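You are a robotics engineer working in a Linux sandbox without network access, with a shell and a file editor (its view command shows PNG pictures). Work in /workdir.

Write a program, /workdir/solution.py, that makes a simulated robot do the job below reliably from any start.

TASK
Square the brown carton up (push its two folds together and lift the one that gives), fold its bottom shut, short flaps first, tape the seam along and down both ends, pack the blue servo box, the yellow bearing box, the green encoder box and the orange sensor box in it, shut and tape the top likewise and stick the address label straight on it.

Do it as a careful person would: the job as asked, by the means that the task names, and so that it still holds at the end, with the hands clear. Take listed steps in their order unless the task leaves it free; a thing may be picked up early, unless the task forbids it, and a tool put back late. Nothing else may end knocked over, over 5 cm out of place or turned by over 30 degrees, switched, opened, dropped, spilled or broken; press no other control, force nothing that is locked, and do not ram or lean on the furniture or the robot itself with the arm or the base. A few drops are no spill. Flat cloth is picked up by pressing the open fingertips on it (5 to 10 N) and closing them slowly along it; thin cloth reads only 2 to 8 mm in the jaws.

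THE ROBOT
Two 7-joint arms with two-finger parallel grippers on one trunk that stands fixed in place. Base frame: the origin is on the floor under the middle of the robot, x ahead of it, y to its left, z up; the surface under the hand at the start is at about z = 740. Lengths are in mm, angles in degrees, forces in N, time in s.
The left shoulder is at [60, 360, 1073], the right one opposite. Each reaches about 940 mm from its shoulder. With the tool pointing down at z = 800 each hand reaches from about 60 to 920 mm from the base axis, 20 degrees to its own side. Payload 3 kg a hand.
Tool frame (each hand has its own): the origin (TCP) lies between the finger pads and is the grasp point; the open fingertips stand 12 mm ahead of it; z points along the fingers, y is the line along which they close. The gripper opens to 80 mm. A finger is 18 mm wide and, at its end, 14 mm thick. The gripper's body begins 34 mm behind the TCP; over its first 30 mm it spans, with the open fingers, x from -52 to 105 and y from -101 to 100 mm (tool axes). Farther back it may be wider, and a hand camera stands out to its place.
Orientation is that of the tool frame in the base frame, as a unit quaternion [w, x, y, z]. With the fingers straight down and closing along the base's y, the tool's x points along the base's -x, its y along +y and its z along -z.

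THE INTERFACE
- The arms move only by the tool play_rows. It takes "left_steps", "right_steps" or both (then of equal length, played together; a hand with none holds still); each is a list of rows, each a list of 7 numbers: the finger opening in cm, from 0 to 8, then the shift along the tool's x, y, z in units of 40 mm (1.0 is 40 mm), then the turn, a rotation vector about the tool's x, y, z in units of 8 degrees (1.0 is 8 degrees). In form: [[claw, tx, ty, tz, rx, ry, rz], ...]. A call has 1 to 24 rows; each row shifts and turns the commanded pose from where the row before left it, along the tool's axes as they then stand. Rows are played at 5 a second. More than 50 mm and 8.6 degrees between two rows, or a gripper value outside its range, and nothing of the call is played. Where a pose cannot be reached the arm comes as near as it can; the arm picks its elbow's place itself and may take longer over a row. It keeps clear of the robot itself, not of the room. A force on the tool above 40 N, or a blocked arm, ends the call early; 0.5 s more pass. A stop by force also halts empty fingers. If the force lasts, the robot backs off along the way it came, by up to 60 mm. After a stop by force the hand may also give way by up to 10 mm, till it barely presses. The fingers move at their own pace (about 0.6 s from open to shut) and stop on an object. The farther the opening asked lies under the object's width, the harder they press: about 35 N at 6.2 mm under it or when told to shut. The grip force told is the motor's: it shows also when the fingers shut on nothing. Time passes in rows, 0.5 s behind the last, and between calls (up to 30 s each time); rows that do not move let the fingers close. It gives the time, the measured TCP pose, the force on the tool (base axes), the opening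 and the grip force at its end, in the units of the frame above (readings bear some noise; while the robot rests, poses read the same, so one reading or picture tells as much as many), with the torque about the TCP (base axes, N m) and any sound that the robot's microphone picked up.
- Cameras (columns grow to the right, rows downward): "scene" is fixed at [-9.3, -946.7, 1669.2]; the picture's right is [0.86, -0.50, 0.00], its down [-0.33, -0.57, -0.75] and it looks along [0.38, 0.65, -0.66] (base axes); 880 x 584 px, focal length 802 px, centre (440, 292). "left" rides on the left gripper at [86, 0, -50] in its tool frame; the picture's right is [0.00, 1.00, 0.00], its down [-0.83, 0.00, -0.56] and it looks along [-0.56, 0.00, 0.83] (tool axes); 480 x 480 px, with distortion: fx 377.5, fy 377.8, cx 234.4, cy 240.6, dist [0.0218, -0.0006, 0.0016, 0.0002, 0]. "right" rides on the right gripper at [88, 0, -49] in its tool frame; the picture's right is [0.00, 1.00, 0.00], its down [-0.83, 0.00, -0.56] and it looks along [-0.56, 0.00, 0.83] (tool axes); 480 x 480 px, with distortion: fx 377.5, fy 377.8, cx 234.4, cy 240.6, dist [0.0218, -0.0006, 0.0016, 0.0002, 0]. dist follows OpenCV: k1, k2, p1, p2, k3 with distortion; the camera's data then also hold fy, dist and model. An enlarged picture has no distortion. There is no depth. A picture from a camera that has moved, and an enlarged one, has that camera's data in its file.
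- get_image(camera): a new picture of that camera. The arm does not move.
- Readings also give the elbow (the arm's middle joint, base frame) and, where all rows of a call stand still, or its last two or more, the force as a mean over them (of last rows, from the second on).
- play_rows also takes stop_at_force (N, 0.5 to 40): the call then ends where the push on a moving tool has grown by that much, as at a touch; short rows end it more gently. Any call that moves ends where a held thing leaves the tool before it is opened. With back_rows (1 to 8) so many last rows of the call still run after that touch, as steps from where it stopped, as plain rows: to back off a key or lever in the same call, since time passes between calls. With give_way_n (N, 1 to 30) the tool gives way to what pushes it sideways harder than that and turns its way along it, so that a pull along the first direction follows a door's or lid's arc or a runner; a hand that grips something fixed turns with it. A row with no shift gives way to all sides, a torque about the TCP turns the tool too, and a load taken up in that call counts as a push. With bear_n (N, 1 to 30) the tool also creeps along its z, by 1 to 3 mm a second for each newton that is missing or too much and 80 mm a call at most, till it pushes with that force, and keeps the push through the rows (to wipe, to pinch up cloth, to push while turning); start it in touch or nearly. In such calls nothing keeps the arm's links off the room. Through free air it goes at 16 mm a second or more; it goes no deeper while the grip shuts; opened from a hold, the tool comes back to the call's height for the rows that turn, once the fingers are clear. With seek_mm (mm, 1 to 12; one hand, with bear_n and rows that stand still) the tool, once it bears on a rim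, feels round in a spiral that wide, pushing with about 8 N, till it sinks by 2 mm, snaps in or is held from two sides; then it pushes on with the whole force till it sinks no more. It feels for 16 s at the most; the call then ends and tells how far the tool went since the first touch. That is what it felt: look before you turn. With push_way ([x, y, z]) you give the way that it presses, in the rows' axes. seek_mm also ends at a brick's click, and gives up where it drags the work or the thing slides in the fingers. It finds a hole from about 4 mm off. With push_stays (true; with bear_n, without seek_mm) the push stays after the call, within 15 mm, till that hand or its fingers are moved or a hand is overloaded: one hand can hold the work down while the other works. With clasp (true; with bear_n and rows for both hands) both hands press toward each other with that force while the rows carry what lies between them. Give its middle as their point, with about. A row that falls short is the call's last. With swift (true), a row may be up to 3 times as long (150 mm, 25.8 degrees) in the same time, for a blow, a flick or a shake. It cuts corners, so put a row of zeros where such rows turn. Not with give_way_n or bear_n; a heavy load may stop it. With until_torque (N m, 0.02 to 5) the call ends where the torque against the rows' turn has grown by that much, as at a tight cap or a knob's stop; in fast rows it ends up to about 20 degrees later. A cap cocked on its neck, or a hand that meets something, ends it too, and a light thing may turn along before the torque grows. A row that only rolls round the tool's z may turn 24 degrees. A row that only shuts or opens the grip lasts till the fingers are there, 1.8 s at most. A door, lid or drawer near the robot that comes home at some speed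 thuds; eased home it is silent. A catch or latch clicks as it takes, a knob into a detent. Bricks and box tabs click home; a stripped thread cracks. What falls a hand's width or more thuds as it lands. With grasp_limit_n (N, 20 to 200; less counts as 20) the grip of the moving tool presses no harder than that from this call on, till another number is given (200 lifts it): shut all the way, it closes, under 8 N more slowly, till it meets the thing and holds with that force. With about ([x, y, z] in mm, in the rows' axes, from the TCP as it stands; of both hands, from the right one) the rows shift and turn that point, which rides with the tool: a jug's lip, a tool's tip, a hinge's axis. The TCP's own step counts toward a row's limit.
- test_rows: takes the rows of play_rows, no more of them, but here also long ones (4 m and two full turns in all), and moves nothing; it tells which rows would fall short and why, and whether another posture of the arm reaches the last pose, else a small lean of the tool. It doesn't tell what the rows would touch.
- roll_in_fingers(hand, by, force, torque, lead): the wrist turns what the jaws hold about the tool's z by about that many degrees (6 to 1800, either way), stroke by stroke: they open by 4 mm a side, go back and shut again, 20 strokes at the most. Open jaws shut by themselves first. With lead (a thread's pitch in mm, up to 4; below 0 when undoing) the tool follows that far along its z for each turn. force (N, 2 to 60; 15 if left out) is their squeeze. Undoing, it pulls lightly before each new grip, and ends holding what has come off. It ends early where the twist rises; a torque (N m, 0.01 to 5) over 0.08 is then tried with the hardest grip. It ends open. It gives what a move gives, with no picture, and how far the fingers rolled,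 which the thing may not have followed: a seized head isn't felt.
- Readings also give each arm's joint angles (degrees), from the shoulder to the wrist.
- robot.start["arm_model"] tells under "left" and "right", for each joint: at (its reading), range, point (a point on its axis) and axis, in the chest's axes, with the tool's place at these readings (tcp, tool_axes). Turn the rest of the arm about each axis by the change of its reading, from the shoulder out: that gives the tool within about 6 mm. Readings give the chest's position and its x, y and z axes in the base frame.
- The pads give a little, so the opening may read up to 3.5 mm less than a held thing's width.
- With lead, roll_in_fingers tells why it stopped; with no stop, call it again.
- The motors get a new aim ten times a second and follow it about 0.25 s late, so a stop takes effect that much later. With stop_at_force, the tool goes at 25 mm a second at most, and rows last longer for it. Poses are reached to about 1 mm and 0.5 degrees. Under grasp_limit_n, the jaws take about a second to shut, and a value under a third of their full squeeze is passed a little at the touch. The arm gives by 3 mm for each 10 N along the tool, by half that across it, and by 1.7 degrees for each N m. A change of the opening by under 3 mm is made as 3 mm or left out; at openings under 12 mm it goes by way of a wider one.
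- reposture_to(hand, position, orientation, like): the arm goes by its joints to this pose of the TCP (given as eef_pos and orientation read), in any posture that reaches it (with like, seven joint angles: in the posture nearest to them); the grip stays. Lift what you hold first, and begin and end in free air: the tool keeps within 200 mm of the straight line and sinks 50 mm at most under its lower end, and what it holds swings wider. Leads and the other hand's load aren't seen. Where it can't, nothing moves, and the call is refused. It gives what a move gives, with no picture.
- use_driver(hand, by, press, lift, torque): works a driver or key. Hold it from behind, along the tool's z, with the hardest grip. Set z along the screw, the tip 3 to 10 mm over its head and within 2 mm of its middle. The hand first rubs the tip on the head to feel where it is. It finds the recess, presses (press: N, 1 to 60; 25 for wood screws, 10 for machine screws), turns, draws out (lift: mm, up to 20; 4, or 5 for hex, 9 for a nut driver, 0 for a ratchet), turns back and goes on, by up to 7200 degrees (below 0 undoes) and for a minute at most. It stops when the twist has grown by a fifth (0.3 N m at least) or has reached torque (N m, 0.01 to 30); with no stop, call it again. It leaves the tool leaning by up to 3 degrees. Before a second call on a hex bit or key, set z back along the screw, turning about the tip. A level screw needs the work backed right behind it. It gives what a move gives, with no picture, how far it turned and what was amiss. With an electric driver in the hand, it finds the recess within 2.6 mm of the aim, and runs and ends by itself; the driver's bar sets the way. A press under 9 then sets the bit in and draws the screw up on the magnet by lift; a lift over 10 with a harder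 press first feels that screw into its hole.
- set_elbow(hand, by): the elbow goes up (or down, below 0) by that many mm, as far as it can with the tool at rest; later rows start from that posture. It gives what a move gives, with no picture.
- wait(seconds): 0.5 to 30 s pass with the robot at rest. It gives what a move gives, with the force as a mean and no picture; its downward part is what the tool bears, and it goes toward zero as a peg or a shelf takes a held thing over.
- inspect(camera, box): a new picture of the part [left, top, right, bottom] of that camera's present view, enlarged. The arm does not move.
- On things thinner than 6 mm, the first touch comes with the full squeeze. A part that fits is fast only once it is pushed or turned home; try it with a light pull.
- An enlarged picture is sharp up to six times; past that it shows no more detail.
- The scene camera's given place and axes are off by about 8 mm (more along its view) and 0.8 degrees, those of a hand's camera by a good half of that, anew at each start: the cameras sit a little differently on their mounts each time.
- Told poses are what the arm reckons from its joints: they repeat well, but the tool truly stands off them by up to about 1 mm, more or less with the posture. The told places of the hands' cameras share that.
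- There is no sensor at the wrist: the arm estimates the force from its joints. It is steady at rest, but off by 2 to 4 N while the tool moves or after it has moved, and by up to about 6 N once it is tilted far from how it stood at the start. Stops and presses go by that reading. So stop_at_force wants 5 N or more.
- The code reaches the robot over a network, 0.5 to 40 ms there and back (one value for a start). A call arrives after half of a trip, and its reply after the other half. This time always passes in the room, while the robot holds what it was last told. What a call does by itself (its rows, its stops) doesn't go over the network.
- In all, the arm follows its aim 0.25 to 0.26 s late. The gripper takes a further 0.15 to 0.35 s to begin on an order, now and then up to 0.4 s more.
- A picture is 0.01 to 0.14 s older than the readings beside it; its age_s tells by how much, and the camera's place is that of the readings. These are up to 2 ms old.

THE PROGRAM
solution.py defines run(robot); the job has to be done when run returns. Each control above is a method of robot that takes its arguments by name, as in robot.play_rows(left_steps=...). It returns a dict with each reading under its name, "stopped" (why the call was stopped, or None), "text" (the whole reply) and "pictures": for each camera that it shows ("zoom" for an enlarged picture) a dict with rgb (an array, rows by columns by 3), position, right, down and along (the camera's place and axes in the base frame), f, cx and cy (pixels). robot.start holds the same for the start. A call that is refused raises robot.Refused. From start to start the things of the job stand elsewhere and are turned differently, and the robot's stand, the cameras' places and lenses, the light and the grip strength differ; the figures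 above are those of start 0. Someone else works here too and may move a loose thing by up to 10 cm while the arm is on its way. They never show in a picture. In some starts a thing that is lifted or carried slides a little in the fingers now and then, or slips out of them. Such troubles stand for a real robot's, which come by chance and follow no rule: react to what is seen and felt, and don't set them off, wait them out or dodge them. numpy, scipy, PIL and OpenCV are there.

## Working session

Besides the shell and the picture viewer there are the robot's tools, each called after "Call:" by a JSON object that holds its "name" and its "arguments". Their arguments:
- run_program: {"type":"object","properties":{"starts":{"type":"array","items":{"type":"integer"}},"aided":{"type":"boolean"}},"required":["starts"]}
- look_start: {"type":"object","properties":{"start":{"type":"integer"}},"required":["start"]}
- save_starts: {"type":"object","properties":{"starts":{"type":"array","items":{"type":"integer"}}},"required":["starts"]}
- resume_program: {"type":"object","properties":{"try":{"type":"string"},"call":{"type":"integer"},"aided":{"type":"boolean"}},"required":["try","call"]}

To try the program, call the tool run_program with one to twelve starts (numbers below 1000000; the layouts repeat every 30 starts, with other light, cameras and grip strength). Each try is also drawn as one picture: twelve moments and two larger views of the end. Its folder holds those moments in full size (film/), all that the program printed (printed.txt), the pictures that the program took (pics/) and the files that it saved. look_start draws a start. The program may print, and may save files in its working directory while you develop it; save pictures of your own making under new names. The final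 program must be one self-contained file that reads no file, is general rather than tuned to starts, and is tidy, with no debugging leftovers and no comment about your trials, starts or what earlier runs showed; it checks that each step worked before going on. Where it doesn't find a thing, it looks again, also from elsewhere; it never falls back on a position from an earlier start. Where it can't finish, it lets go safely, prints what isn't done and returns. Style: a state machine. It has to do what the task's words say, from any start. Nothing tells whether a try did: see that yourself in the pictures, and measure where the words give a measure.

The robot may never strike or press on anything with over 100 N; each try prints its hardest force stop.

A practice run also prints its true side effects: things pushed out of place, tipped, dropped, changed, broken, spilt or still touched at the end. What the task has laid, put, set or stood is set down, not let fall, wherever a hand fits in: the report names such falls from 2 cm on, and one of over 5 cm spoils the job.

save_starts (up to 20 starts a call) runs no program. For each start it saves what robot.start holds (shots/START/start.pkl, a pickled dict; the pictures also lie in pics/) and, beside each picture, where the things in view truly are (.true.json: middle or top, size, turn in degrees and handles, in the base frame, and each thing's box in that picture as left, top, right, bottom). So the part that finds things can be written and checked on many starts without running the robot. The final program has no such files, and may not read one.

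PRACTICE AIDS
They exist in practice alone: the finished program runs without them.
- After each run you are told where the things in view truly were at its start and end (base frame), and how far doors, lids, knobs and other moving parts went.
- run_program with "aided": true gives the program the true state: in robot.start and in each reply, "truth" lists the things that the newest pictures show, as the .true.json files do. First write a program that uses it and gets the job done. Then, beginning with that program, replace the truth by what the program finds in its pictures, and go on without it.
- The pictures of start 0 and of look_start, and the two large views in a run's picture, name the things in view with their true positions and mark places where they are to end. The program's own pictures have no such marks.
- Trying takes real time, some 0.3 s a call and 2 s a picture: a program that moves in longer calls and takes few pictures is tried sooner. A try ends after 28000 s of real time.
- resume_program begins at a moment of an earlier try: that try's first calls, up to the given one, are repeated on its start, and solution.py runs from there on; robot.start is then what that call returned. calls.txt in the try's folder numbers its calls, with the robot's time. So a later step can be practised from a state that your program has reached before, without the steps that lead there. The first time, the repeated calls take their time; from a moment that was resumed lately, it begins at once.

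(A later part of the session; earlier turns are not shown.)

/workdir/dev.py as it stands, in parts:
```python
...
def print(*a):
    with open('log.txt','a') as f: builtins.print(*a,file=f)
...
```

```bash
cd /workdir && cat dev.py && cat st.py && cat exp.py && cat mk.sh last.sh lm.sh
```

```text
import numpy as np, math
from scipy.spatial.transform import Rotation as Rot
np.set_printoptions(precision=1,suppress=True,linewidth=200)
def V(*a): return np.array(a,float)
X,Y,Z=np.eye(3)
def unit(v): 
    v=np.asarray(v,float); return v/np.linalg.norm(v)
def frame(z,x=None,y=None):
    z=unit(z)
    if x is not None:
        x=np.asarray(x,float); x=unit(x-z*(x@z)); y=np.cross(z,x)
    else:
        y=np.asarray(y,float); y=unit(y-z*(y@z)); x=np.cross(y,z)
    return np.column_stack([x,y,z])
def rot(axis,deg): return Rot.from_rotvec(unit(axis)*math.radians(deg)).as_matrix()
def down(yaw=0): return rot([0,0,1],yaw)@frame([0,0,-1],x=[-1,0,0])
def angle(R0,R1): return np.degrees(np.linalg.norm(Rot.from_matrix(R0.T@R1).as_rotvec()))
def sind(a): return math.sin(math.radians(a))
def cosd(a): return math.cos(math.radians(a))
HANDS=('left','right')
import builtins
def print(*a):
    with open('log.txt','a') as f: builtins.print(*a,file=f)
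class Bot:
    def __init__(s,robot):
        s.r=robot; s.last=robot.start
        s.grip={h:(0 if s.last[h+'_gripper_force']>10 else s.last[h+'_opening']) for h in HANDS}
        s.cmd={h:s.pose(h) for h in HANDS}
    def sync(s,h):
        p,R=s.pose(h); s.cmd[h]=(p,R)
    def pose(s,h):
        q=s.last[h+'_orientation']
        return np.array(s.last[h+'_eef_pos'],float),Rot.from_quat([q[1],q[2],q[3],q[0]]).as_matrix()
    def force(s,h): return np.array(s.last[h+'_wrist_force'])
    def play(s,paths,step=45,turn=8,quiet=False,hold=0,**kw):
        """paths: {hand:[(p,R[,grip]),...]} of equal length"""
        cur={h:s.cmd[h] for h in paths}; bad=False
        rows={h:[] for h in paths}
        for k in range(len(next(iter(paths.values())))):
            n=1
            for h in paths:
                p,R=paths[h][k][:2]
                if R is None: R=cur[h][1]
                n=max(n,math.ceil(np.linalg.norm(p-cur[h][0])/step-1e-6),math.ceil(angle(cur[h][1],R)/turn-1e-6))
            for h in paths:
                w=paths[h][k]; p,R=np.array(w[0],float),w[1]
                p0,R0=cur[h]
                if R is None: R=R0
                if len(w)>2 and w[2] is not None: s.grip[h]=w[2]
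                rv=Rot.from_matrix(R0.T@R).as_rotvec(); Rc=R0
                for i in range(n):
                    d=Rc.T@(p-p0)/n
                    rows[h].append([float(v) for v in (min(8,max(0,s.grip[h]/10)),*(d/40),*(np.degrees(rv)/n/8))])
                    Rc=Rc@Rot.from_rotvec(rv/n).as_matrix()
                cur[h]=(p,R)
        for h in paths: rows[h]+=[[rows[h][-1][0],0,0,0,0,0,0]]*hold
        N=len(rows[h])
        for i in range(0,N,24):
            s.last=s.r.play_rows(**{h+'_steps':rows[h][i:i+24] for h in paths},**kw)
            for k in s.last:
                if 'reach' in k or 'short' in k: print('  !!',k,s.last[k]); bad=True
                elif not k.startswith(('left','right','chest')) and k not in('clock','stopped','text','pictures','truth'): print('  ??',k,s.last[k])
            if s.last['stopped']: print('  stopped:',s.last['stopped'][:150]); bad=True; break
        for h in paths:
            s.cmd[h]=cur[h]
            if bad or 'bear_n' in kw or 'give_way_n' in kw: s.sync(h)
        if not quiet:
            for h in paths:
                p1,R1=s.pose(h)
                print('%.1f'%s.last['clock'],h[0],cur[h][0],'err',p1-cur[h][0],'%.1f'%angle(R1,cur[h][1]),'F',s.force(h),'op',s.last[h+'_opening'],'q',np.round(s.last[h+'_joint angles']).astype(int))
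        return s.last
    def go(s,h,p,R=None,grip=None,**kw):
        return s.play({h:[(np.array(p,float),R,grip)]},**kw)
    def rel(s,h,d,R=None,grip=None,**kw):
        return s.go(h,s.cmd[h][0]+np.array(d,float),R,grip,**kw)
    def jaw(s,h,g,**kw):
        s.grip[h]=g
        s.last=s.r.play_rows(**{h+'_steps':[[g/10,0,0,0,0,0,0]]},**kw)
        print('jaw',h,g,'->',s.last[h+'_opening'],s.last[h+'_gripper_force'],s.last['stopped'])
    def wait(s,t): s.last=s.r.wait(seconds=t)
    def pic(s,cam='scene'):
        r=s.r.get_image(camera=cam); s.last=dict(s.last,truth=r.get('truth')); return r['pictures'][cam]
    def look(s,h,cam,at,up=(0,0,-1)):
        al=unit(V(*at)-V(*cam))
        C=frame(al,y=-np.asarray(up,float))
        T=np.column_stack([[0,1,0],[-.826,0,-.5635],[-.5635,0,.826]])
        u,_,vt=np.linalg.svd(C@T.T);R=u@vt
        s.go(h,V(*cam)-R@V(87,0,-50),R)
        return s.pic(h)
    def truth(s): return {t['name'].replace('brown carton ',''):t for t in s.last['truth']}
    def state(s,tag=''):
        t=s.truth()
        out=[]
        for n in sorted(t):
            if 'now' in t[n] and abs(t[n]['now'])>.5: out.append(''.join(w[0] for w in n.split())+'=%g'%t[n]['now'])
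        i=t.get('inside')
        print('  STATE',tag,' '.join(out),'| inside',i and (i['top'],i['yaw']), [t['brown carton'].get(k) for k in ('centre','yaw','tilt')] if 'brown carton' in t else '')
def drag(b):
    b.go('left',[450,100,1000],quiet=True); b.go('right',[450,-300,1000],quiet=True)
    t=b.truth(); yaw=t['inside']['yaw']
    u=V(cosd(yaw),sind(yaw),0); w=np.cross(Z,u)
    B=V(*t['right wall']['pivot']); mid=B-30*u; mid[2]=752
    b.go('right',mid+Z*30,down(yaw+90),grip=80,quiet=True)
    b.go('right',mid+Z*9.5,down(yaw+90),step=10,quiet=True)
    b.go('right',V(430,-205,b.cmd['right'][0][2]),down(0),step=10,turn=3,quiet=True)
    b.rel('right',[0,0,100],quiet=True)
    b.pic(); b.state()
def square(b):
    t=b.truth(); B=V(*t['right wall']['pivot']); C=V(*t['back wall']['pivot']); u=C-B; u[2]=0; u=unit(u); w=np.cross(Z,u)
    A=B-220*u; A[2]=740
    def left(s,lam):
        R=frame(-Z*cosd(lam)+u*sind(lam),x=-u)
        return A+u*s+Z*(2+18*sind(lam))-R@V(-9,0,12),R
    def right(s,z,lam):
        R=frame(-Z*cosd(lam)+u*sind(lam),x=u)
        return A+u*s+Z*z-R@V(-9,0,2),R
    def up(pr): return pr[0]+Z*80,pr[1],60
    def st(tag):
        t=b.truth(); print(tag,'FL',b.force('left'),'FR',b.force('right'),[(t[n]['now'],t[n]['pivot'][1:]) for n in('right wall','back wall','left wall') if n in t])
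    b.play({'left':[up(left(-6,0))],'right':[up(right(390,12,8))]},quiet=True)
    b.play({'left':[left(-6,0),left(0,0)],'right':[right(390,12,8)]*2},step=20,quiet=True)
    for ths in ((2,4,6,8,12,20),(30,40,50,60),(70,80,90),(97,)):
        L=[];Rr=[]
        for th in ths:
            sl=np.interp(th,[25,75],[0,85]); ll=np.interp(th,[50,75],[0,14]); lr=np.interp(th,[30,90],[8,48])
            dl=max([0]+[x*cosd(ll)-h*sind(ll)-(h*cosd(ll)+x*sind(ll))/math.tan(math.radians(th)) for x,h in((43,69),(43,107))])
            pre=np.interp(th,[8,20,40],[19,10,5])
            L.append(left(pre*.6+sl,ll)); Rr.append(right(220-pre*.4+sl+dl+160*cosd(th),6.4+160*sind(th),lr))
        if ths[0]==2: b.play({'left':L[:1],'right':Rr[:1]},step=10,turn=4,hold=1,quiet=True); st(2)
        b.play({'left':L,'right':Rr},step=10,turn=4,hold=1,quiet=True); st(th)
        if np.linalg.norm(b.force('right'))>22: return
    p0,R=b.cmd['right']; arc=lambda th: p0+160*(u*(cosd(th)-cosd(101))+Z*(sind(th)-sind(101)))
    b.play({'left':[(b.cmd['left'][0]-u*30+Z*10,None),(b.cmd['left'][0]-u*90+Z*170,None),(V(450,130,1000),None)]},quiet=True)
    b.play({'right':[(arc(th),R) for th in (110,120,128,134,137)]},step=12,hold=2); st('over'); b.wait(8)
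    b.play({'right':[(arc(th),R) for th in (128,120,110,100,93)]},step=12,hold=1,quiet=True); st('back')
    b.rel('right',u*15+Z*40,quiet=True); st('released')
    b.pic()
def clasp_pose(h,c,u,half,tilt,roll):
    """u: unit vector from left wall to right wall; c: point midway between the contacts"""
    n=u if h=='left' else -u
    R=rot(-u,roll)@frame(n*cosd(tilt)-Z*sind(tilt),x=Z)
    return c-n*half-R@V(9,0,12),R

def lying(b):
    t=b.truth(); B=V(*t['right wall']['pivot']); C=V(*t['back wall']['pivot']); w=-V(*t['right wall']['axis']); w=unit(w*V(1,1,0)); u=np.cross(w,Z)
    return (B+C)/2-110*u,u,w
def turn(b,c,u,off,roll0,c2,u2,by=90,tilt=18,grip=60,half=109.5):
    """c: carton centre; off: contact offset from the centre"""
    def both(c,u,half,roll,lift=0): return {h:[clasp_pose(h,c+Z*lift,u,half,tilt,roll)+(grip,)] for h in HANDS}
    b.play(both(c+off,u,150,roll0,110),quiet=True)
    b.play(both(c+off,u,130,roll0),quiet=True)
    b.play(both(c+off,u,half,roll0),step=6,hold=2); b.state('closed')
    path={h:[] for h in HANDS}
    for f in np.linspace(0,1,13):
        uu=unit(u+(u2-u)*f); cc=c+(c2-c)*f
        o=rot(-uu,by*f)@off
        cc[2]=max(cc[2]+12,910) if 0<f<1 else cc[2]+30
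        for h in HANDS: path[h].append(clasp_pose(h,cc+o,uu,half,tilt,roll0+by*f))
    for i in range(13):
        b.play({h:path[h][i:i+1] for h in HANDS},step=10,turn=3); b.state('turning')
        if i and b.truth()['brown carton']['centre'][2]<750: return
    b.play(both(c2+o,u2,half,roll0+by),step=8,hold=2); b.state('down')
    b.play(both(c2+o,u2,130,roll0+by),step=6,hold=1); b.state('let go')
    b.play(both(c2+o,u2,160,roll0+by,80),quiet=True)
def short_flaps(b,c,u,hz,ends):
    """c: carton centre xy, hz: short flaps' hinge height"""
    yaw=math.degrees(math.atan2(u[1],u[0]))+90; R=down(yaw)
    def both(r,z): return {h:[(V(c[0],c[1],hz+z+12)+s*u*(110-r+54),R,80)] for h,s in (('left',-1),('right',1))}
    def run(pts,**kw):
        b.play({h:[both(*p)[h][0] for p in pts] for h in HANDS},**kw)
    run([(-30,120)],quiet=True); run([(-15,50)],quiet=True)
    run([(10,48),(28,30),(34,4)],step=10,hold=1); b.state('flat')
    for e,t in ends:
        run([(34,4),e],step=10,hold=1); b.state('pushed')
        if t: b.wait(t)
        run([(25,10),(10,30),(-10,50)],step=10,hold=3,quiet=True); b.state('released')
        run([(10,48),(28,30)],step=10,quiet=True)
    run([(10,50),(-20,100)],quiet=True)
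ROLLER=V(233,-33,0)
def gun_tool(pitch,gx=40):
    """tool pose in the gun frame"""
    return V(gx,0,0),frame(V(sind(pitch),0,-cosd(pitch)),y=V(0,1,0))
def gun_pose(roller,s,lean,grip):
    """tool pose for the roller's axis at roller, travel s, handle leaning ahead by lean"""
    gx=-Z*cosd(lean)-s*sind(lean); gy=-s*cosd(lean)+Z*sind(lean); G=np.column_stack([gx,gy,np.cross(gx,gy)])
    return roller+G@(grip[0]-ROLLER),G@grip[1]


def heading(v): return math.degrees(math.atan2(v[1],v[0]))
def dirv(a): return V(cosd(a),sind(a),0)
def steer(b,c,a,c2,a2,top):
    """pinch the long flap that lies in direction a from the centre, slide the carton"""
    def at(c,a,dz=0,g=None): return V(c[0],c[1],top-14+dz)+82*dirv(a),down(a+90),g
    b.go('right',*at(c,a,60,50),quiet=True); b.go('right',*at(c,a,0,50),step=20); b.jaw('right',0,grasp_limit_n=25)
    b.play({'right':[at(c+(c2-c)*f,a+(a2-a)*f) for f in np.linspace(0,1,8)]},step=12,turn=4,hold=1); b.state('steered')
    b.jaw('right',50,grasp_limit_n=200); b.rel('right',Z*70,quiet=True); b.state('free')
def long_flaps(b,c,a,hz,last=92,hold=5):
    w=dirv(a)
    def at(h,rho,th,off=2):
        n=w if h=='left' else -w
        R=frame(n*cosd(35)-Z*sind(35),x=Z)
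        r=rho*sind(th)-off*cosd(th); z=rho*cosd(th)+off*sind(th)
        return V(c[0],c[1],hz+z)-n*(82-r)-R@V(9 if th<55 else -9,0,12),R,70
    def run(pts,**kw): b.play({h:[at(h,*p) for p in pts] for h in HANDS},**kw)
    run([(130,0,70)],quiet=True); run([(60,0,20)],quiet=True)
    for ths in ((0,15,30),(45,60),(75,90),(last,)):
        run([(np.interp(t,[0,90],[60,45]),t) for t in ths],step=10,hold=1); b.state(ths[-1])
    b.wait(hold)
    run([(50,70),(55,45),(60,20,10)],step=15,quiet=True); b.state('off')
    run([(130,0,90)],quiet=True)
def take_gun(b,gx=40):
    g=b.truth()['red tape gun']; H=V(*g['handles'][0]); yaw=g['yaw']; p=H+gx*dirv(yaw)
    b.go('right',p+Z*200,down(yaw),60,quiet=True); b.go('right',p+Z*40,quiet=True); b.go('right',p,step=15); b.jaw('right',0,grasp_limit_n=200)
    b.rel('right',Z*300,step=30,quiet=True)
def hold_flaps(b,c,s,top,along=85,press=4,g=50):
    R=frame(-Z,x=s); p=V(c[0],c[1],top+12)+s*along
    b.go('left',p+Z*100,R,g,quiet=True); b.go('left',p+Z*50,quiet=True); b.go('left',p-Z*press,step=10,hold=2); b.state('held')
class Tape:
    def __init__(t,b,c,s,gx=40):
        t.b=b; t.c=c; t.s=s; t.n=np.cross(Z,s); t.g=gun_tool(0,gx)
    def rep(t,tag):
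        b,g,s,n=t.b,t.g,t.s,t.n
        F=b.force('right'); T=np.array(b.last['right_wrist_torque']); p,R=b.pose('right')
        ro=p+R@g[1].T@(ROLLER-g[0])-t.c
        print(tag,'roller %.1f %.1f'%(ro@s,ro[2]),'F s %.1f z %.1f'%(F@s,F[2]),'T %.2f'%(T@n),'op',b.last['right_opening'],'FL',b.force('left'))
    def go(t,*pts,step=6,turn=4):
        t.b.play({'right':[gun_pose(t.c+t.s*a+Z*z,t.s,lean,t.g) for a,z,lean in pts]},step=step,turn=turn,hold=2,quiet=True); t.rep(pts[-1])
def put_gun(b,H,yaw,gx=40):
    p=H+gx*dirv(yaw)
    b.go('right',p+V(60,30,300),down(yaw),quiet=True); b.go('right',p+Z*30,quiet=True); b.go('right',p+Z*.5,step=8,hold=1); b.jaw('right',60)
    b.rel('right',Z*250,quiet=True)
def flip(b,c0,u0,c1,u1,off,az,lift,tilt=25,grip=40,half=78.5,by=-90):
    """c0,c1: wall centre before and after; off: contact from c0"""
    def both(c,u,half,az,up=0): return {h:[clasp_pose(h,c+Z*up,u,half,tilt,az)+(grip,)] for h in HANDS}
    b.play(both(c0+off,u0,125,az,130))
    b.play(both(c0+off,u0,105,az),quiet=True)
    b.play(both(c0+off,u0,half,az),step=6,hold=2); b.state('closed')
    o0=V(off@np.cross(Z,u0),0,off[2]); path={h:[] for h in HANDS}
    for f in np.linspace(0,1,13):
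        uu=unit(u0+(u1-u0)*f); cc=c0+(c1-c0)*f; o=rot(Y,by*f)@o0; o=np.cross(Z,uu)*o[0]+Z*o[2]
        cc[2]=lift(f)+12
        for h in HANDS: path[h].append(clasp_pose(h,cc+o,uu,half,tilt,az+by*f))
    b.play({h:path[h][:7] for h in HANDS},step=10,turn=3); b.state('mid')
    b.play({h:path[h][7:] for h in HANDS},step=10,turn=3); b.state('turned')
    b.play(both(c1+o,u1,half,az+by),step=6,hold=2); b.state('down')
    b.play(both(c1+o,u1,100,az+by),step=6,hold=1,quiet=True); b.state('let go')
    b.play(both(c1+o,u1,125,az+by,130),quiet=True)
def twist(b,h,c,a,c2,a2,top,press=5):
    def at(c,a,dz): return V(c[0],c[1],top+12+dz),down(a+180),80
    b.go(h,*at(c,a,100),quiet=True); b.go(h,*at(c,a,15),quiet=True); b.go(h,*at(c,a,-press),step=8,hold=1)
    b.play({h:[at(c+(c2-c)*f,a+(a2-a)*f,-press) for f in np.linspace(0,1,8)]},step=10,turn=3,hold=1); b.state('twisted')
    b.go(h,*at(c2,a2,15),step=10,quiet=True); b.go(h,*at(c2,a2,120),quiet=True)
def wall_centre(b):
    t=b.truth(); print({n:t[n]['centre'] for n in t if 'wall' in n})
def tilted(d,t): return frame(-Z*cosd(t)+d*sind(t),x=d)
def run(robot):
    b=Bot(robot); b.pic()
    b.play({'left':[(V(420,60,1080),down(0))],'right':[(V(450,-450,1080),down(0))]},quiet=True)
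    for h,d in (('left',Y),('right',-Y)):
        k=b.truth()['brown carton']; c=V(*k['centre'])+82*dirv(k['yaw']-90); c[2]=0
        R=tilted(d,-22); p=c-d*48
        b.go(h,p+Z*1000,R,50)
        for z in (930,905,885,860,830,805,790,775):
            b.go(h,p+Z*z,step=8,hold=1,stop_at_force=10); b.state()
            if b.last['stopped']: break
        b.pic(); b.pic(h)
        b.go(h,p+Z*1000,step=15,quiet=True); b.state()
        b.go(h,p+Z*1080+d*270,down(0),quiet=True)
#!/bin/bash
cat /workdir/dev.py /workdir/st.py /workdir/exp.py > /workdir/solution.py
#!/bin/bash
d=$(ls -d /workdir/runs/* | tail -1); echo $d; cut -c1-${1:-200} $d/log.txt; tail -n 12 $d/printed.txt | cut -c1-300; ls $d/pics | grep png | tr '\n' ' '
#!/bin/bash
# montage of the last N pictures of the last run (hand cameras turned upright)
d=$(ls -d /workdir/runs/* | tail -1); n=${1:-4}; shift
python3 - $d $n "$@" <<'P'
import sys,glob,json
from PIL import Image, ImageDraw
d,n=sys.argv[1],int(sys.argv[2]); H=int(sys.argv[3]) if len(sys.argv)>3 else 420
fs=[f for f in sorted(glob.glob(d+'/pics/*.png')) if not f.split('/')[-1].startswith('000')][-n:]
ims=[]
for f in fs:
    i=Image.open(f).convert('RGB'); j=json.load(open(f[:-4]+'.json'))
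    if j['down'][2]>0.2: i=i.rotate(180)
    elif abs(j['right'][2])>0.7: i=i.rotate(90 if j['right'][2]>0 else -90,expand=True)
    i=i.resize((int(i.width*H/i.height),H),Image.LANCZOS); ImageDraw.Draw(i).text((3,3),f.split('/')[-1],fill=(255,255,0)); ims.append(i)
rows=[[]]
for i in ims:
    if sum(k.width for k in rows[-1])+i.width>1500: rows.append([])
    rows[-1].append(i)
M=Image.new('RGB',(max(sum(k.width for k in r) for r in rows),H*len(rows)))
for y,r in enumerate(rows):
    x=0
    for i in r: M.paste(i,(x,y*H)); x+=i.width
M.save('/workdir/m.png')
P
```

View /workdir/m.png

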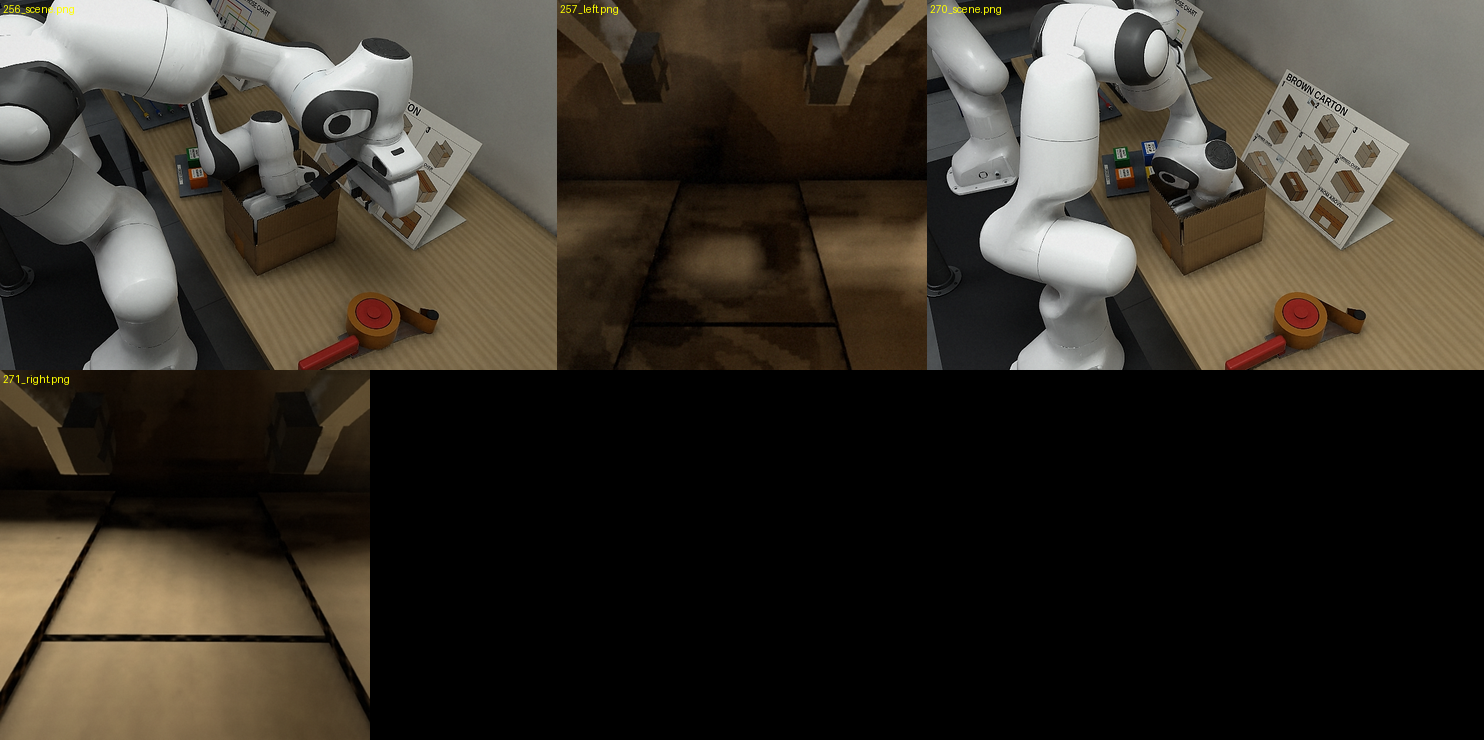

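```bash
cd /workdir && ./last.sh; cat kin.py; cat cam.py; cat tab2.py
```

```text
/workdir/runs/041_start0
374.9 l [ 438. -227. 1000.] err [-0.2  0.8  1.3] 0.2 F [ 2.3 -0.6  0.9] op 50.0 q [  6  35  55 104 -24  38 -21]
378.4 l [ 438. -227.  930.] err [0.3 0.8 0.8] 0.2 F [ 3.6 -0.5 -0.7] op 50.0 q [ 11  40  49 106 -29  30 -19]
  STATE  bbf=89.9 bw=90.1 ftf=0.9 lbf=89.8 lw=89.9 rbf=89.8 rw=89.9 | inside None [[438.0, -97.0, 792.0], 0.0, 90]
380.1 l [ 438. -227.  905.] err [0.3 0.6 1.3] 0.1 F [ 1.6 -0.4  0.5] op 50.0 q [ 13  42  46 106 -31  28 -18]
  STATE  bbf=89.9 bw=90.1 ftf=0.9 lbf=89.8 lw=89.9 rbf=89.8 rw=89.9 | inside None [[438.0, -97.0, 792.0], 0.0, 90]
381.7 l [ 438. -227.  885.] err [0.4 0.7 1.1] 0.1 F [ 2.7  0.1 -0.1] op 50.0 q [ 14  44  44 106 -32  26 -18]
  STATE  bbf=89.9 bw=90.1 lbf=89.8 lw=89.9 rbf=89.8 rw=89.9 | inside None [[438.0, -97.0, 792.0], 0.0, 90]
383.4 l [ 438. -227.  860.] err [ 0.2 -0.3  1. ] 0.2 F [1.3 0.5 0.9] op 50.0 q [ 16  46  42 105 -33  24 -17]
  STATE  bbf=89.9 bw=90.1 lbf=89.8 lw=89.9 rbf=89.8 rw=89.9 | inside None [[438.0, -97.0, 792.0], 0.0, 90]
385.4 l [ 438. -227.  830.] err [-0.1  0.4  1.3] 0.2 F [1.5 0.5 0.1] op 50.0 q [ 17  50  40 104 -36  22 -16]
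  STATE  bbf=89.9 bw=90.1 fbf=90.1 lbf=89.8 lw=89.9 rbf=89.8 rw=89.9 | inside None [[438.0, -97.0, 792.0], 0.0, 90]
387.1 l [ 438. -227.  805.] err [ 0.5 -0.3  1.5] 0.2 F [ 0.7 -1.1  0.9] op 50.0 q [ 19  52  38 103 -38  20 -15]
  STATE  bbf=89.9 bw=90.1 fbf=90.1 lbf=89.8 lw=89.9 rbf=89.8 rw=89.9 | inside None [[438.0, -97.0, 792.0], 0.0, 90]
  ?? the left forearm leant on something, up to 44 N 
  ?? hardest press of base, trunk or arm so far 43 N
  ?? stops so far 1
  ?? stopped in row 2 (left hand) the arm was blocked (forearm on something outside); the commanded pose is now the measured one
  stopped: stopped in row 2 (left hand): the arm was blocked (forearm on something outside); the commanded pose is now the measured one
388.1 l [ 438. -227.  790.] err [ 1.7 -3.6 19.6] 1.3 F [ 2.2  0.6 -0.6] op 50.0 q [ 20  52  37 102 -38  19 -15]
  STATE  bbf=89.9 btf=-3.6 bw=90.1 fbf=90.1 lbf=89.8 lw=89.9 rbf=89.8 rw=89.9 | inside None [[438.0, -97.0, 792.0], 0.0, 90]
  ?? the left forearm leant on something, up to 16 N 
  ?? hardest press of base, trunk or arm so far 43 N
  ?? stops so far 1
  STATE  bbf=89.9 btf=-1.2 bw=90.1 lbf=89.8 lw=89.9 rbf=89.8 rw=89.9 | inside ([439.0, -180.0, 748.0], 0.0) [[439.0, -98.0, 792.0], 0.0, 90]
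  ?? hardest press of base, trunk or arm so far 43 N
  ?? stops so far 1
  ?? hardest press of base, trunk or arm so far 43 N
  ?? stops so far 1
397.3 r [ 439. -132. 1000.] err [-0.9  0.2  2.3] 0.7 F [-1.5 -0.1  0.2] op 50.0 q [ 39 -17 -12 151  26  38 -84]
  ?? hardest press of base, trunk or arm so far 43 N
  ?? stops so far 1
400.9 r [ 439. -132.  930.] err [0.2 0.2 2.5] 0.7 F [ 0.2  1.1 -0.6] op 50.0 q [ 42  -7 -14 152  39  29 -95]
  STATE  btf=-1.2 bw=90.1 fbf=90.1 lbf=89.8 lw=89.9 rbf=89.8 rw=89.9 | inside ([439.0, -180.0, 748.0], 0.0) [[439.0, -98.0, 792.0], 0.0, 90]
  ?? hardest press of base, trunk or arm so far 43 N
  ?? stops so far 1
402.6 r [ 439. -132.  905.] err [0.4 0.9 3.1] 0.7 F [0.1 0.  1.4] op 50.0 q [  44   -3  -14  152   45   26 -101]
  STATE  btf=-1.2 bw=90.1 fbf=90.1 lbf=89.8 lw=89.9 rbf=89.8 rw=89.9 | inside ([439.0, -180.0, 748.0], 0.0) [[439.0, -98.0, 792.0], 0.0, 90]
  ?? hardest press of base, trunk or arm so far 43 N
  ?? stops so far 1
404.1 r [ 439. -132.  885.] err [0.9 0.8 3.1] 0.7 F [ 0.4 -0.4 -0.4] op 50.0 q [  44    1  -13  151   51   25 -106]
  STATE  btf=-1.2 bw=90.1 fbf=90.1 lbf=89.8 lw=89.9 rbf=89.8 rw=89.9 | inside ([439.0, -180.0, 748.0], 0.0) [[439.0, -98.0, 792.0], 0.0, 90]
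  ?? hardest press of base, trunk or arm so far 43 N
  ?? stops so far 1
405.9 r [ 439. -132.  860.] err [0.8 1.1 3.2] 0.7 F [ 0.7 -0.1  0.7] op 50.0 q [  44    5  -12  150   59   23 -113]
  STATE  btf=-1.2 bw=90.1 fbf=90.1 lbf=89.8 lw=89.9 rbf=89.8 rw=89.9 | inside ([439.0, -180.0, 748.0], 0.0) [[439.0, -98.0, 792.0], 0.0, 90]
  ?? hardest press of base, trunk or arm so far 43 N
  ?? stops so far 1
407.8 r [ 439. -132.  830.] err [1.1 1.6 2.9] 0.7 F [0.  0.5 1.8] op 50.0 q [  43   11  -10  147   68   22 -121]
  STATE  bbf=89.9 bw=90.1 fbf=90.1 lbf=89.8 lw=89.9 rbf=89.8 rw=89.9 | inside ([439.0, -179.0, 748.0], 0.0) [[439.0, -98.0, 792.0], 0.0, 90]
  ?? hardest press of base, trunk or arm so far 43 N
  ?? stops so far 1
409.5 r [ 439. -132.  805.] err [0.8 1.6 3.1] 0.7 F [ 0.   0.7 -1.3] op 50.0 q [  41   16   -8  145   74   21 -128]
  STATE  bbf=89.9 bw=90.1 fbf=90.1 lbf=89.8 lw=89.9 rbf=89.8 rw=89.9 | inside ([439.0, -179.0, 748.0], 0.0) [[439.0, -97.0, 792.0], 0.0, 90]
  ?? hardest press of base, trunk or arm so far 43 N
  ?? stops so far 1
410.9 r [ 439. -132.  790.] err [1.1 1.8 3.3] 0.7 F [-1.1  0.2  0.3] op 50.0 q [  41   18   -7  144   78   21 -131]
  STATE  bbf=89.9 bw=90.1 fbf=90.1 lbf=89.8 lw=89.9 rbf=89.8 rw=89.9 | inside ([439.0, -178.0, 748.0], 0.0) [[439.0, -96.0, 792.0], 0.0, 90]
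  ?? hardest press of base, trunk or arm so far 43 N
  ?? stops so far 1
412.2 r [ 439. -132.  775.] err [1.  2.1 2.9] 0.7 F [-0.3  0.5  0.3] op 50.0 q [  42   22   -8  142   82   21 -135]
  STATE  bbf=89.9 bw=90.1 fbf=90.1 lbf=89.8 lw=89.9 rbf=89.8 rw=89.9 | inside ([439.0, -178.0, 748.0], 0.0) [[439.0, -96.0, 792.0], 0.0, 90]
  ?? hardest press of base, trunk or arm so far 43 N
  ?? stops so far 1
  STATE  btf=-1.2 bw=90.1 fbf=90.1 lbf=89.8 lw=89.9 rbf=89.8 rw=89.9 | inside ([439.0, -178.0, 748.0], 0.0) [[439.0, -96.0, 792.0], 0.0, 90]
  ?? hardest press of base, trunk or arm so far 43 N
  ?? stops so far 1
244_scene.png 245_scene.png 256_scene.png 257_left.png 270_scene.png 271_right.png import numpy as np, pickle
from scipy.spatial.transform import Rotation as Rot
M=pickle.load(open('/workdir/shots/0/start.pkl','rb'))['arm_model']
CH=np.array([0,0,1073.])
def rod(a,t):
    K=np.array([[0,-a[2],a[1]],[a[2],0,-a[0]],[-a[1],a[0],0]]); return np.eye(3)+np.sin(t)*K+(1-np.cos(t))*K@K
def fk(h,q):
    m=M[h]; R=np.eye(3); t=np.zeros(3); P=[];A=[]
    for i in range(7):
        a=np.array(m['axis'][i]);a/=np.linalg.norm(a); p=np.array(m['point'][i])
        P.append(R@p+t+CH);A.append(R@a)
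        Ri=rod(a,np.radians(q[i]-m['at'][i])); t=t+R@(p-Ri@p); R=R@Ri
    return R@np.array(m['tcp'])+t+CH, R@np.array(m['tool_axes']).T, np.array(P),np.array(A)
LO,HI=np.array(M['right']['range']).T
def ik(h,p,R,q,it=60,null=0.0,qref=None):
    q=np.array(q,float)
    for k in range(it):
        p1,R1,P,A=fk(h,q)
        e=np.r_[(p-p1)/300,Rot.from_matrix(R@R1.T).as_rotvec()]
        if np.linalg.norm(e)<1e-4 and (k>8 or not null): break
        J=np.r_[np.cross(A,p1-P).T/300,A.T]
        Ji=J.T@np.linalg.inv(J@J.T+1e-4*np.eye(6))
        dq=Ji@e
        if null:
            g=-((q-(LO+HI)/2)/((HI-LO)/2))**7
            if qref is not None: g+= -np.radians(q-qref)*.3
            dq+=(np.eye(7)-Ji@J)@g*null
        dq*=min(1,.3/np.abs(dq).max())
        q=np.clip(q+np.degrees(dq),LO,HI)
    p1,R1,P,A=fk(h,q)
    return q,np.linalg.norm(p-p1)+np.degrees(np.linalg.norm(Rot.from_matrix(R@R1.T).as_rotvec()))
HOME={'left':[12,-7,5,135,1,51,16],'right':[1,-7,3,129,0,58,4]}
def follow(h,poses,q=None,show=True,null=.05):
    q=np.array(HOME[h] if q is None else q,float); out=[]
    for p,R in poses:
        p0,R0,_,_=fk(h,q); rv=Rot.from_matrix(R0.T@R).as_rotvec()
        n=int(max(1,np.linalg.norm(p-p0)/40,np.degrees(np.linalg.norm(rv))/8)); 
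        for i in range(1,n+1): q,e=ik(h,p0+(p-p0)*i/n,R0@Rot.from_rotvec(rv*i/n).as_matrix(),q,null=null)
        P=fk(h,q)[2]
        if show: print(h[0],np.round(p).astype(int),'q',np.round(q).astype(int),'margin %d'%np.minimum(q-LO,HI-q).min(),'err %.1f'%e,'elbow',np.round(P[3]).astype(int),'wrist',np.round(P[5]).astype(int))
        out.append(q)
    return out
import numpy as np, json, cv2
from PIL import Image
class Cam:
    def __init__(s,f):
        f=f.replace('.png','')
        d=json.load(open(f+'.json')); s.d=d
        s.rgb=np.array(Image.open(f+'.png').convert('RGB'))
        s.p=np.array(d['position']); s.R=np.column_stack([d['right'],d['down'],d['along']])
        s.K=np.array([[d['f'],0,d['cx']],[0,d.get('fy',d['f']),d['cy']],[0,0,1.]]); s.dist=np.array(d.get('dist',[0,0,0,0,0.]),float)
    def proj(s,P):
        P=np.asarray(P,float); q=(P.reshape(-1,3)-s.p)@s.R
        x,y=q[:,0]/q[:,2],q[:,1]/q[:,2]; k1,k2,p1,p2,k3=s.dist; r=x*x+y*y; g=1+r*(k1+r*(k2+r*k3))
        u=x*g+2*p1*x*y+p2*(r+2*x*x); v=y*g+p1*(r+2*y*y)+2*p2*x*y
        return np.stack([u*s.K[0,0]+s.K[0,2],v*s.K[1,1]+s.K[1,2]],-1).reshape(P.shape[:-1]+(2,))
    def ray(s,uv):
        n=cv2.undistortPoints(np.array(uv,float).reshape(-1,1,2),s.K,s.dist).reshape(-1,2)
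        return np.c_[n,np.ones(len(n))]@s.R.T
    def onz(s,uv,z):
        r=s.ray(uv); return s.p+r*((z-s.p[2])/r[:,2:3])
    def ortho(s,o,ex,ey,xr,yr,res=0.5,grid=10):
        xs=np.arange(xr[0],xr[1],res); ys=np.arange(yr[1],yr[0],-res)
        P=np.array(o,float)+xs[None,:,None]*np.array(ex,float)+ys[:,None,None]*np.array(ey,float)
        uv=s.proj(P).astype(np.float32)
        im=cv2.remap(s.rgb,uv[...,0],uv[...,1],cv2.INTER_CUBIC)
        if grid:
            ov=im.copy()
            for g in range(int(np.ceil(xr[0]/grid))*grid,int(xr[1]),grid):
                c=int(round((g-xr[0])/res)); cv2.line(ov,(c,0),(c,im.shape[0]),(0,255,255) if g%50==0 else (255,255,255),1)
            for g in range(int(np.ceil(yr[0]/grid))*grid,int(yr[1]),grid):
                c=int(round((yr[1]-g)/res)); cv2.line(ov,(0,c),(im.shape[1],c),(0,255,255) if g%50==0 else (255,255,255),1)
            im=cv2.addWeighted(ov,.3,im,.7,0)
            for g in range(int(np.ceil(xr[0]/50))*50,int(xr[1]),50): cv2.putText(im,str(g),(int((g-xr[0])/res),12),0,.45,(255,255,0),1)
            for g in range(int(np.ceil(yr[0]/50))*50,int(yr[1]),50): cv2.putText(im,str(g),(0,int((yr[1]-g)/res)),0,.45,(255,255,0),1)
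        return im
import json,pickle
names=set()
for s in range(30):
    th={}
    for c in ('scene','left','right'):
        for t in json.load(open(f'shots/{s}/pics/000_{c}.true.json'))['things']: th[t['name']]=t
    names|=set(th)
    def f(n):
        t=th.get(n)
        if not t: return '%16s'%'-'
        c=t.get('centre',t.get('top'))
        return '%4d %4d %4d |'%(c[0],c[1],t.get('yaw',0))
    print('%2d'%s,*[f(n) for n in ['brown carton inside','red tape gun','picking board','blue servo box','label feeder','carton leaflet']])
print(names)
```

View /workdir/start0/pics/000_scene.png

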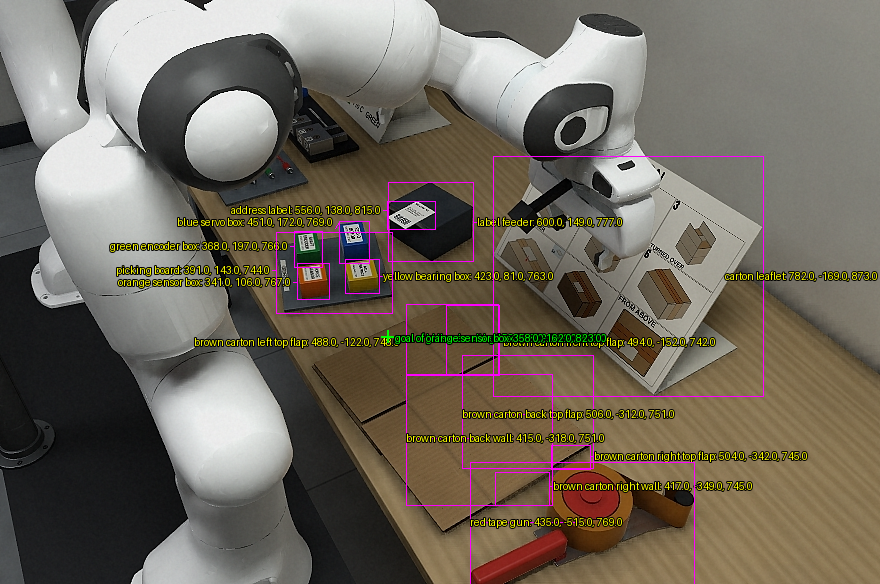

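```bash
cd /workdir
cat > tab3.py <<'E'
import json,numpy as np
for s in range(30):
    th={}
    for c in ('scene','left','right'):
        for t in json.load(open(f'shots/{s}/pics/000_{c}.true.json'))['things']: th[t['name']]=t
    b=th['picking board']; a=np.radians(b['yaw']); u=np.array([np.cos(a),np.sin(a)]); w=np.array([-u[1],u[0]])
    o='%2d B %3d %3d %4d |'%(s,*b['centre'][:2],b['yaw'])
    for n in ('blue servo box','green encoder box','orange sensor box','yellow bearing box'):
        t=th.get(n)
        if not t: o+=' '*22+'|'; continue
        d=np.array(t['centre'][:2])-b['centre'][:2]
        o+=' %3d %3d (%3d %3d %3d) |'%(*t['centre'][:2],d@u,d@w,(t['yaw']-b['yaw']+90)%180-90)
    t=th.get('address label'); f=th.get('label feeder')
    if t: o+=' L %3d %3d %4d'%(*t['centre'][:2],t['yaw'])
    if f: o+=' F %3d %3d'%tuple(f['centre'][:2])
    print(o)
for n in ('blue servo box','green encoder box','address label','label feeder'): print(th.get(n))
E
python3 tab3.py; cat runs/040_start0/log.txt | grep -v '??' | tail -30 | cut -c1-170
```

```text
 0 B 391 143 -107 | 451 172 (-45  48   0) | 368 197 (-44 -37   0) | 341 106 ( 50 -36   0) | 423  81 ( 49  48   0) | L 556 138  -76 F 600 149
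335.5 l [474.8 -92.5 883.7] err [-1.4  4.4  1.2] 0.3 F [-1.7 11.6  5.3] op 50.3 q [-14  45  49 124 104  49  81]
335.5 r [ 503.5 -274.   883.7] err [ 2.1 -6.   0.2] 0.5 F [ -1.  -14.8   1.4] op 49.9 q [  0  36 -15 118  64 107  90]
  STATE closed bbf=90 bw=90.1 fbf=90.2 ftf=0.9 rbf=89.9 rw=89.9 | inside ([466.0, -187.0, 916.0], -171.0) [[454.0, -106.0, 871.0], -171.0, 90]
340.0 l [448.4 -96.8 950.9] err [-0.5  4.8 -0. ] 0.1 F [ 0.1 11.7  0.5] op 50.2 q [-14  28  53 131 111  47  44]
340.0 r [ 462.8 -280.   950.9] err [ 1.5 -5.6 -0.4] 0.6 F [ -0.2 -13.6   0.4] op 49.9 q [  0  15 -17 137  66  97  49]
  STATE mid bbf=90 bw=90.1 fbf=90.2 ftf=0.9 rbf=89.9 rw=89.9 | inside ([417.0, -191.0, 957.0], -177.0) [[443.0, -107.0, 926.0], -177.0, 91]
344.1 l [417.3 -99.1 889.6] err [-0.6  5.3 -0.3] 0.3 F [ 2.  11.1  0.6] op 50.2 q [ -5  32  45 134 121  50 -14]
344.1 r [ 417.3 -282.9  889.6] err [ 1.2 -5.4  0.1] 0.3 F [ -0.4 -17.1   0.9] op 50.0 q [ -3  16 -16 149  74  89  -6]
  STATE turned bbf=90 bw=90.1 fbf=90.2 ftf=0.9 rbf=89.9 rw=89.9 | inside ([386.0, -190.0, 866.0], 113.0) [[430.0, -109.0, 868.0], 113.0, 91]
345.5 l [417.3 -99.1 877.6] err [-0.7  5.9  0.1] 0.2 F [ 0.8 12.2  2.6] op 50.2 q [ -4  34  44 133 121  50 -15]
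345.5 r [ 417.3 -282.9  877.6] err [ 1.1 -4.7  1.4] 0.2 F [ -2.2 -14.4   2.7] op 50.0 q [ -3  18 -16 148  75  89  -8]
  STATE down bbf=90 bw=90.1 fbf=90.2 ftf=0.9 rbf=89.9 rw=89.9 | inside ([386.0, -190.0, 855.0], 108.0) [[430.0, -108.0, 856.0], 108.0, 91]
  STATE let go bbf=90 bw=90.1 fbf=90.2 ftf=0.9 rbf=89.9 rw=89.9 | inside ([385.0, -191.0, 854.0], -90.0) [[429.0, -109.0, 853.0], -90.0, 90]
  STATE  bbf=90 bw=90.1 fbf=90.2 ftf=0.9 lbf=89.9 lw=89.9 rbf=89.9 | inside ([385.0, -191.0, 854.0], -90.0) [[429.0, -109.0, 853.0], -90.0, 90]
352.6 l [ 448.6  -52.6 1006.7] err [-1.6 -0.1  0.4] 0.2 F [ 1.1 -1.5  2.1] op 30.0 q [-20  18  51 134  98  65 101]
352.6 r [ 448.6 -329.4 1006.7] err [-0.  -0.4  0. ] 0.1 F [-1.8 -1.9  1. ] op 30.0 q [ -6  11 -19 136  60 108  97]
355.8 l [448.6 -99.1 876.7] err [-0.8  4.9  0.7] 0.5 F [ 0.1 12.6  5.4] op 30.0 q [ -8  43  43 124  96  56  86]
355.8 r [ 448.6 -282.9  876.7] err [ 0.6 -5.7  0.1] 0.4 F [ -1.9 -15.5   2.3] op 30.0 q [ -2  29 -16 133  67 101  84]
  STATE closed bbf=90 bw=90.1 fbf=90.2 ftf=0.9 lbf=89.9 lw=89.9 rbf=89.9 | inside ([386.0, -192.0, 854.0], -99.0) [[430.0, -110.0, 853.0], -99.0, 90]
360.4 l [432.1 -93.6 899.3] err [-0.7  5.7  0.1] 0.1 F [ 2.6 10.6  0.9] op 30.0 q [ -7  33  44 130 106  52  41]
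360.4 r [ 432.1 -277.4  899.3] err [ 0.4 -4.9  0.4] 0.4 F [ -2.8 -14.3   1.3] op 30.0 q [ -3  18 -15 143  69  92  42]
  STATE mid bbf=89.9 bw=90.1 fbf=90.1 ftf=0.9 lbf=89.9 lw=89.9 rbf=89.9 | inside ([404.0, -185.0, 839.0], 0.0) [[436.0, -103.0, 870.0], 0.0, 90]
364.5 l [417.3 -88.1 823.6] err [-1.   5.4  0.1] 0.6 F [ 1.3 12.8  0.5] op 30.0 q [  1  40  36 131 120  54 -19]
364.5 r [ 417.3 -271.9  823.6] err [ 0.2 -5.4  0.2] 0.4 F [ -1.5 -15.5   0.4] op 30.0 q [ -4  28 -13 145  78  88 -14]
  STATE turned bbf=89.9 bw=90.1 fbf=90.1 ftf=0.9 lbf=89.8 lw=89.9 rbf=89.8 rw=89.9 | inside None [[440.0, -98.0, 806.0], 0.0, 90]
365.9 l [417.3 -88.1 811.6] err [-0.8  5.7 -0.3] 0.4 F [ 1.5 10.2  0.2] op 30.0 q [  1  42  35 130 119  54 -20]
365.9 r [ 417.3 -271.9  811.6] err [ 0.3 -5.4  0.5] 0.2 F [ -2.3 -15.2   1.8] op 30.0 q [ -4  31 -12 144  78  88 -15]
  STATE down bbf=89.9 bw=90.1 fbf=90.1 ftf=0.9 lbf=89.8 lw=89.9 rbf=89.8 rw=89.9 | inside None [[440.0, -98.0, 794.0], 0.0, 90]
  STATE let go bbf=89.9 bw=90.1 fbf=90.1 ftf=0.9 lbf=89.8 lw=89.9 rbf=89.8 rw=89.9 | inside None [[438.0, -97.0, 792.0], 0.0, 90]
  STATE  bbf=89.9 bw=90.1 fbf=90.1 ftf=0.9 lbf=89.8 lw=89.9 rw=89.9 | inside None [[438.0, -97.0, 792.0], 0.0, 90]Traceback (most recent call last):
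  File "/workdir/tab3.py", line 6, in <module>
    b=th['picking board']; a=np.radians(b['yaw']); u=np.array([np.cos(a),np.sin(a)]); w=np.array([-u[1],u[0]])
      ~~^^^^^^^^^^^^^^^^^
KeyError: 'picking board'
```

```bash
cd /workdir && sed -i "s/    b=th\['picking board'\];/    if 'picking board' not in th: print(s,'-'); continue\n    b=th['picking board'];/" tab3.py && python3 tab3.py
```

```text
 0 B 391 143 -107 | 451 172 (-45  48   0) | 368 197 (-44 -37   0) | 341 106 ( 50 -36   0) | 423  81 ( 49  48   0) | L 556 138  -76 F 600 149
1 -
 2 B 383 141  -94 | 434 182 (-44  48   0) | 348 189 (-45 -38   0) | 341  94 ( 49 -38   0) | 427  88 ( 49  47   0) | L 558 108 -100 F 603 100
3 -
 4 B 379 129  -83 | 421 180 (-45  47   0) | 336 169 (-44 -37   0) | 348  75 ( 49 -37   0) | 433  86 ( 49  48   0) | L 549 120 -112 F 591 103
5 -
6 -
7 -
8 -
 9 B 396 134  -86 | 440 183 (-45  47   0) | 355 176 (-44 -37   0) | 362  82 ( 49 -37   0) | 448  88 ( 49  48   0) | L 558 125  -76 F 602 136
10 -
11 B 384 159  -99 | 438 195 (-44  47   0) | 353 209 (-44 -38   0) | 338 115 ( 50 -38   0) | 423 102 ( 50  47   0) | L 572 121 -105 F 616 110
12 B 377 108  -87 | 423 156 (-45  48   0) | 337 152 (-46 -37   0) | 341  57 ( 49 -38   0) | 427  61 ( 49  47   0) | L 540 128  -80 F 585 136
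13 B 385 144  -97 | 438 183 (-45  47   0) | 353 193 (-44 -37   0) | 342  99 ( 49 -37   0) | 427  89 ( 49  48   0) | L 545 112  -73 F 589 125
14 B 397 140  -95 | 449 181 (-45  48   0) | 363 188 (-44 -38   0) | 355  93 ( 50 -37   0) | 441  86 ( 49  48   0) | L 574 120  -78 F 619 130
15 -
16 B 376 107  -91 | 424 152 (-45  47   0) | 338 153 (-45 -38   0) | 337  58 ( 49 -38   0) | 423  57 ( 49  47   0) | L 521  72  -80 F 566  81
17 -
18 -
19 -
20 B 385 145  -87 | 430 193 (-45  47   0) | 344 188 (-45 -38   0) | 350  93 ( 50 -37   0) | 436  98 ( 49  48   0) | L 547 147 -123 F 585 122
21 -
22 B 387 145  -84 | 430 195 (-45  47   0) | 345 186 (-45 -37   0) | 355  91 ( 50 -37   0) | 440 101 ( 49  48   0) | L 525  99  -93 F 570  97
23 -
24 B 376 131  -80 | 416 183 (-44  48   0) | 331 169 (-45 -37   0) | 347  75 ( 50 -38   0) | 432  89 ( 51  47   0) | L 561 134 -101 F 605 126
25 B 397 131 -104 | 454 164 (-45  47   0) | 370 184 (-44 -39   0) | 348  92 ( 49 -38   0) | 432  71 ( 49  48   0) | L 575 108  -85 F 620 112
26 B 389 112  -77 | 426 167 (-45  48   0) | 342 148 (-45 -37   0) | 363  55 ( 49 -38   0) | 447  74 ( 50  47   0) | L 583 122  -76 F 627 133
27 -
28 -
29 -
{'name': 'blue servo box', 'centre': [439.0, 174.0, 769.0], 'size': [70.0, 45.0, 40.0], 'yaw': -98.0, 'tilt': 0, 'foot_top_z': [749.0, 789.0]}
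{'name': 'green encoder box', 'centre': [353.0, 186.0, 766.0], 'size': [62.0, 42.0, 34.0], 'yaw': -98.0, 'tilt': 0, 'foot_top_z': [749.0, 783.0]}
{'name': 'address label', 'centre': [549.0, 90.0, 815.0], 'size': [50.0, 75.0, 0.0], 'yaw': -77.0, 'tilt': 0, 'foot_top_z': [815.0, 816.0]}
{'name': 'label feeder', 'centre': [593.0, 100.0, 777.0], 'size': [120.0, 118.0, 75.0], 'yaw': -77.0, 'tilt': 0, 'foot_top_z': [740.0, 815.0], 'box': [469, 172, 482, 270]}
```

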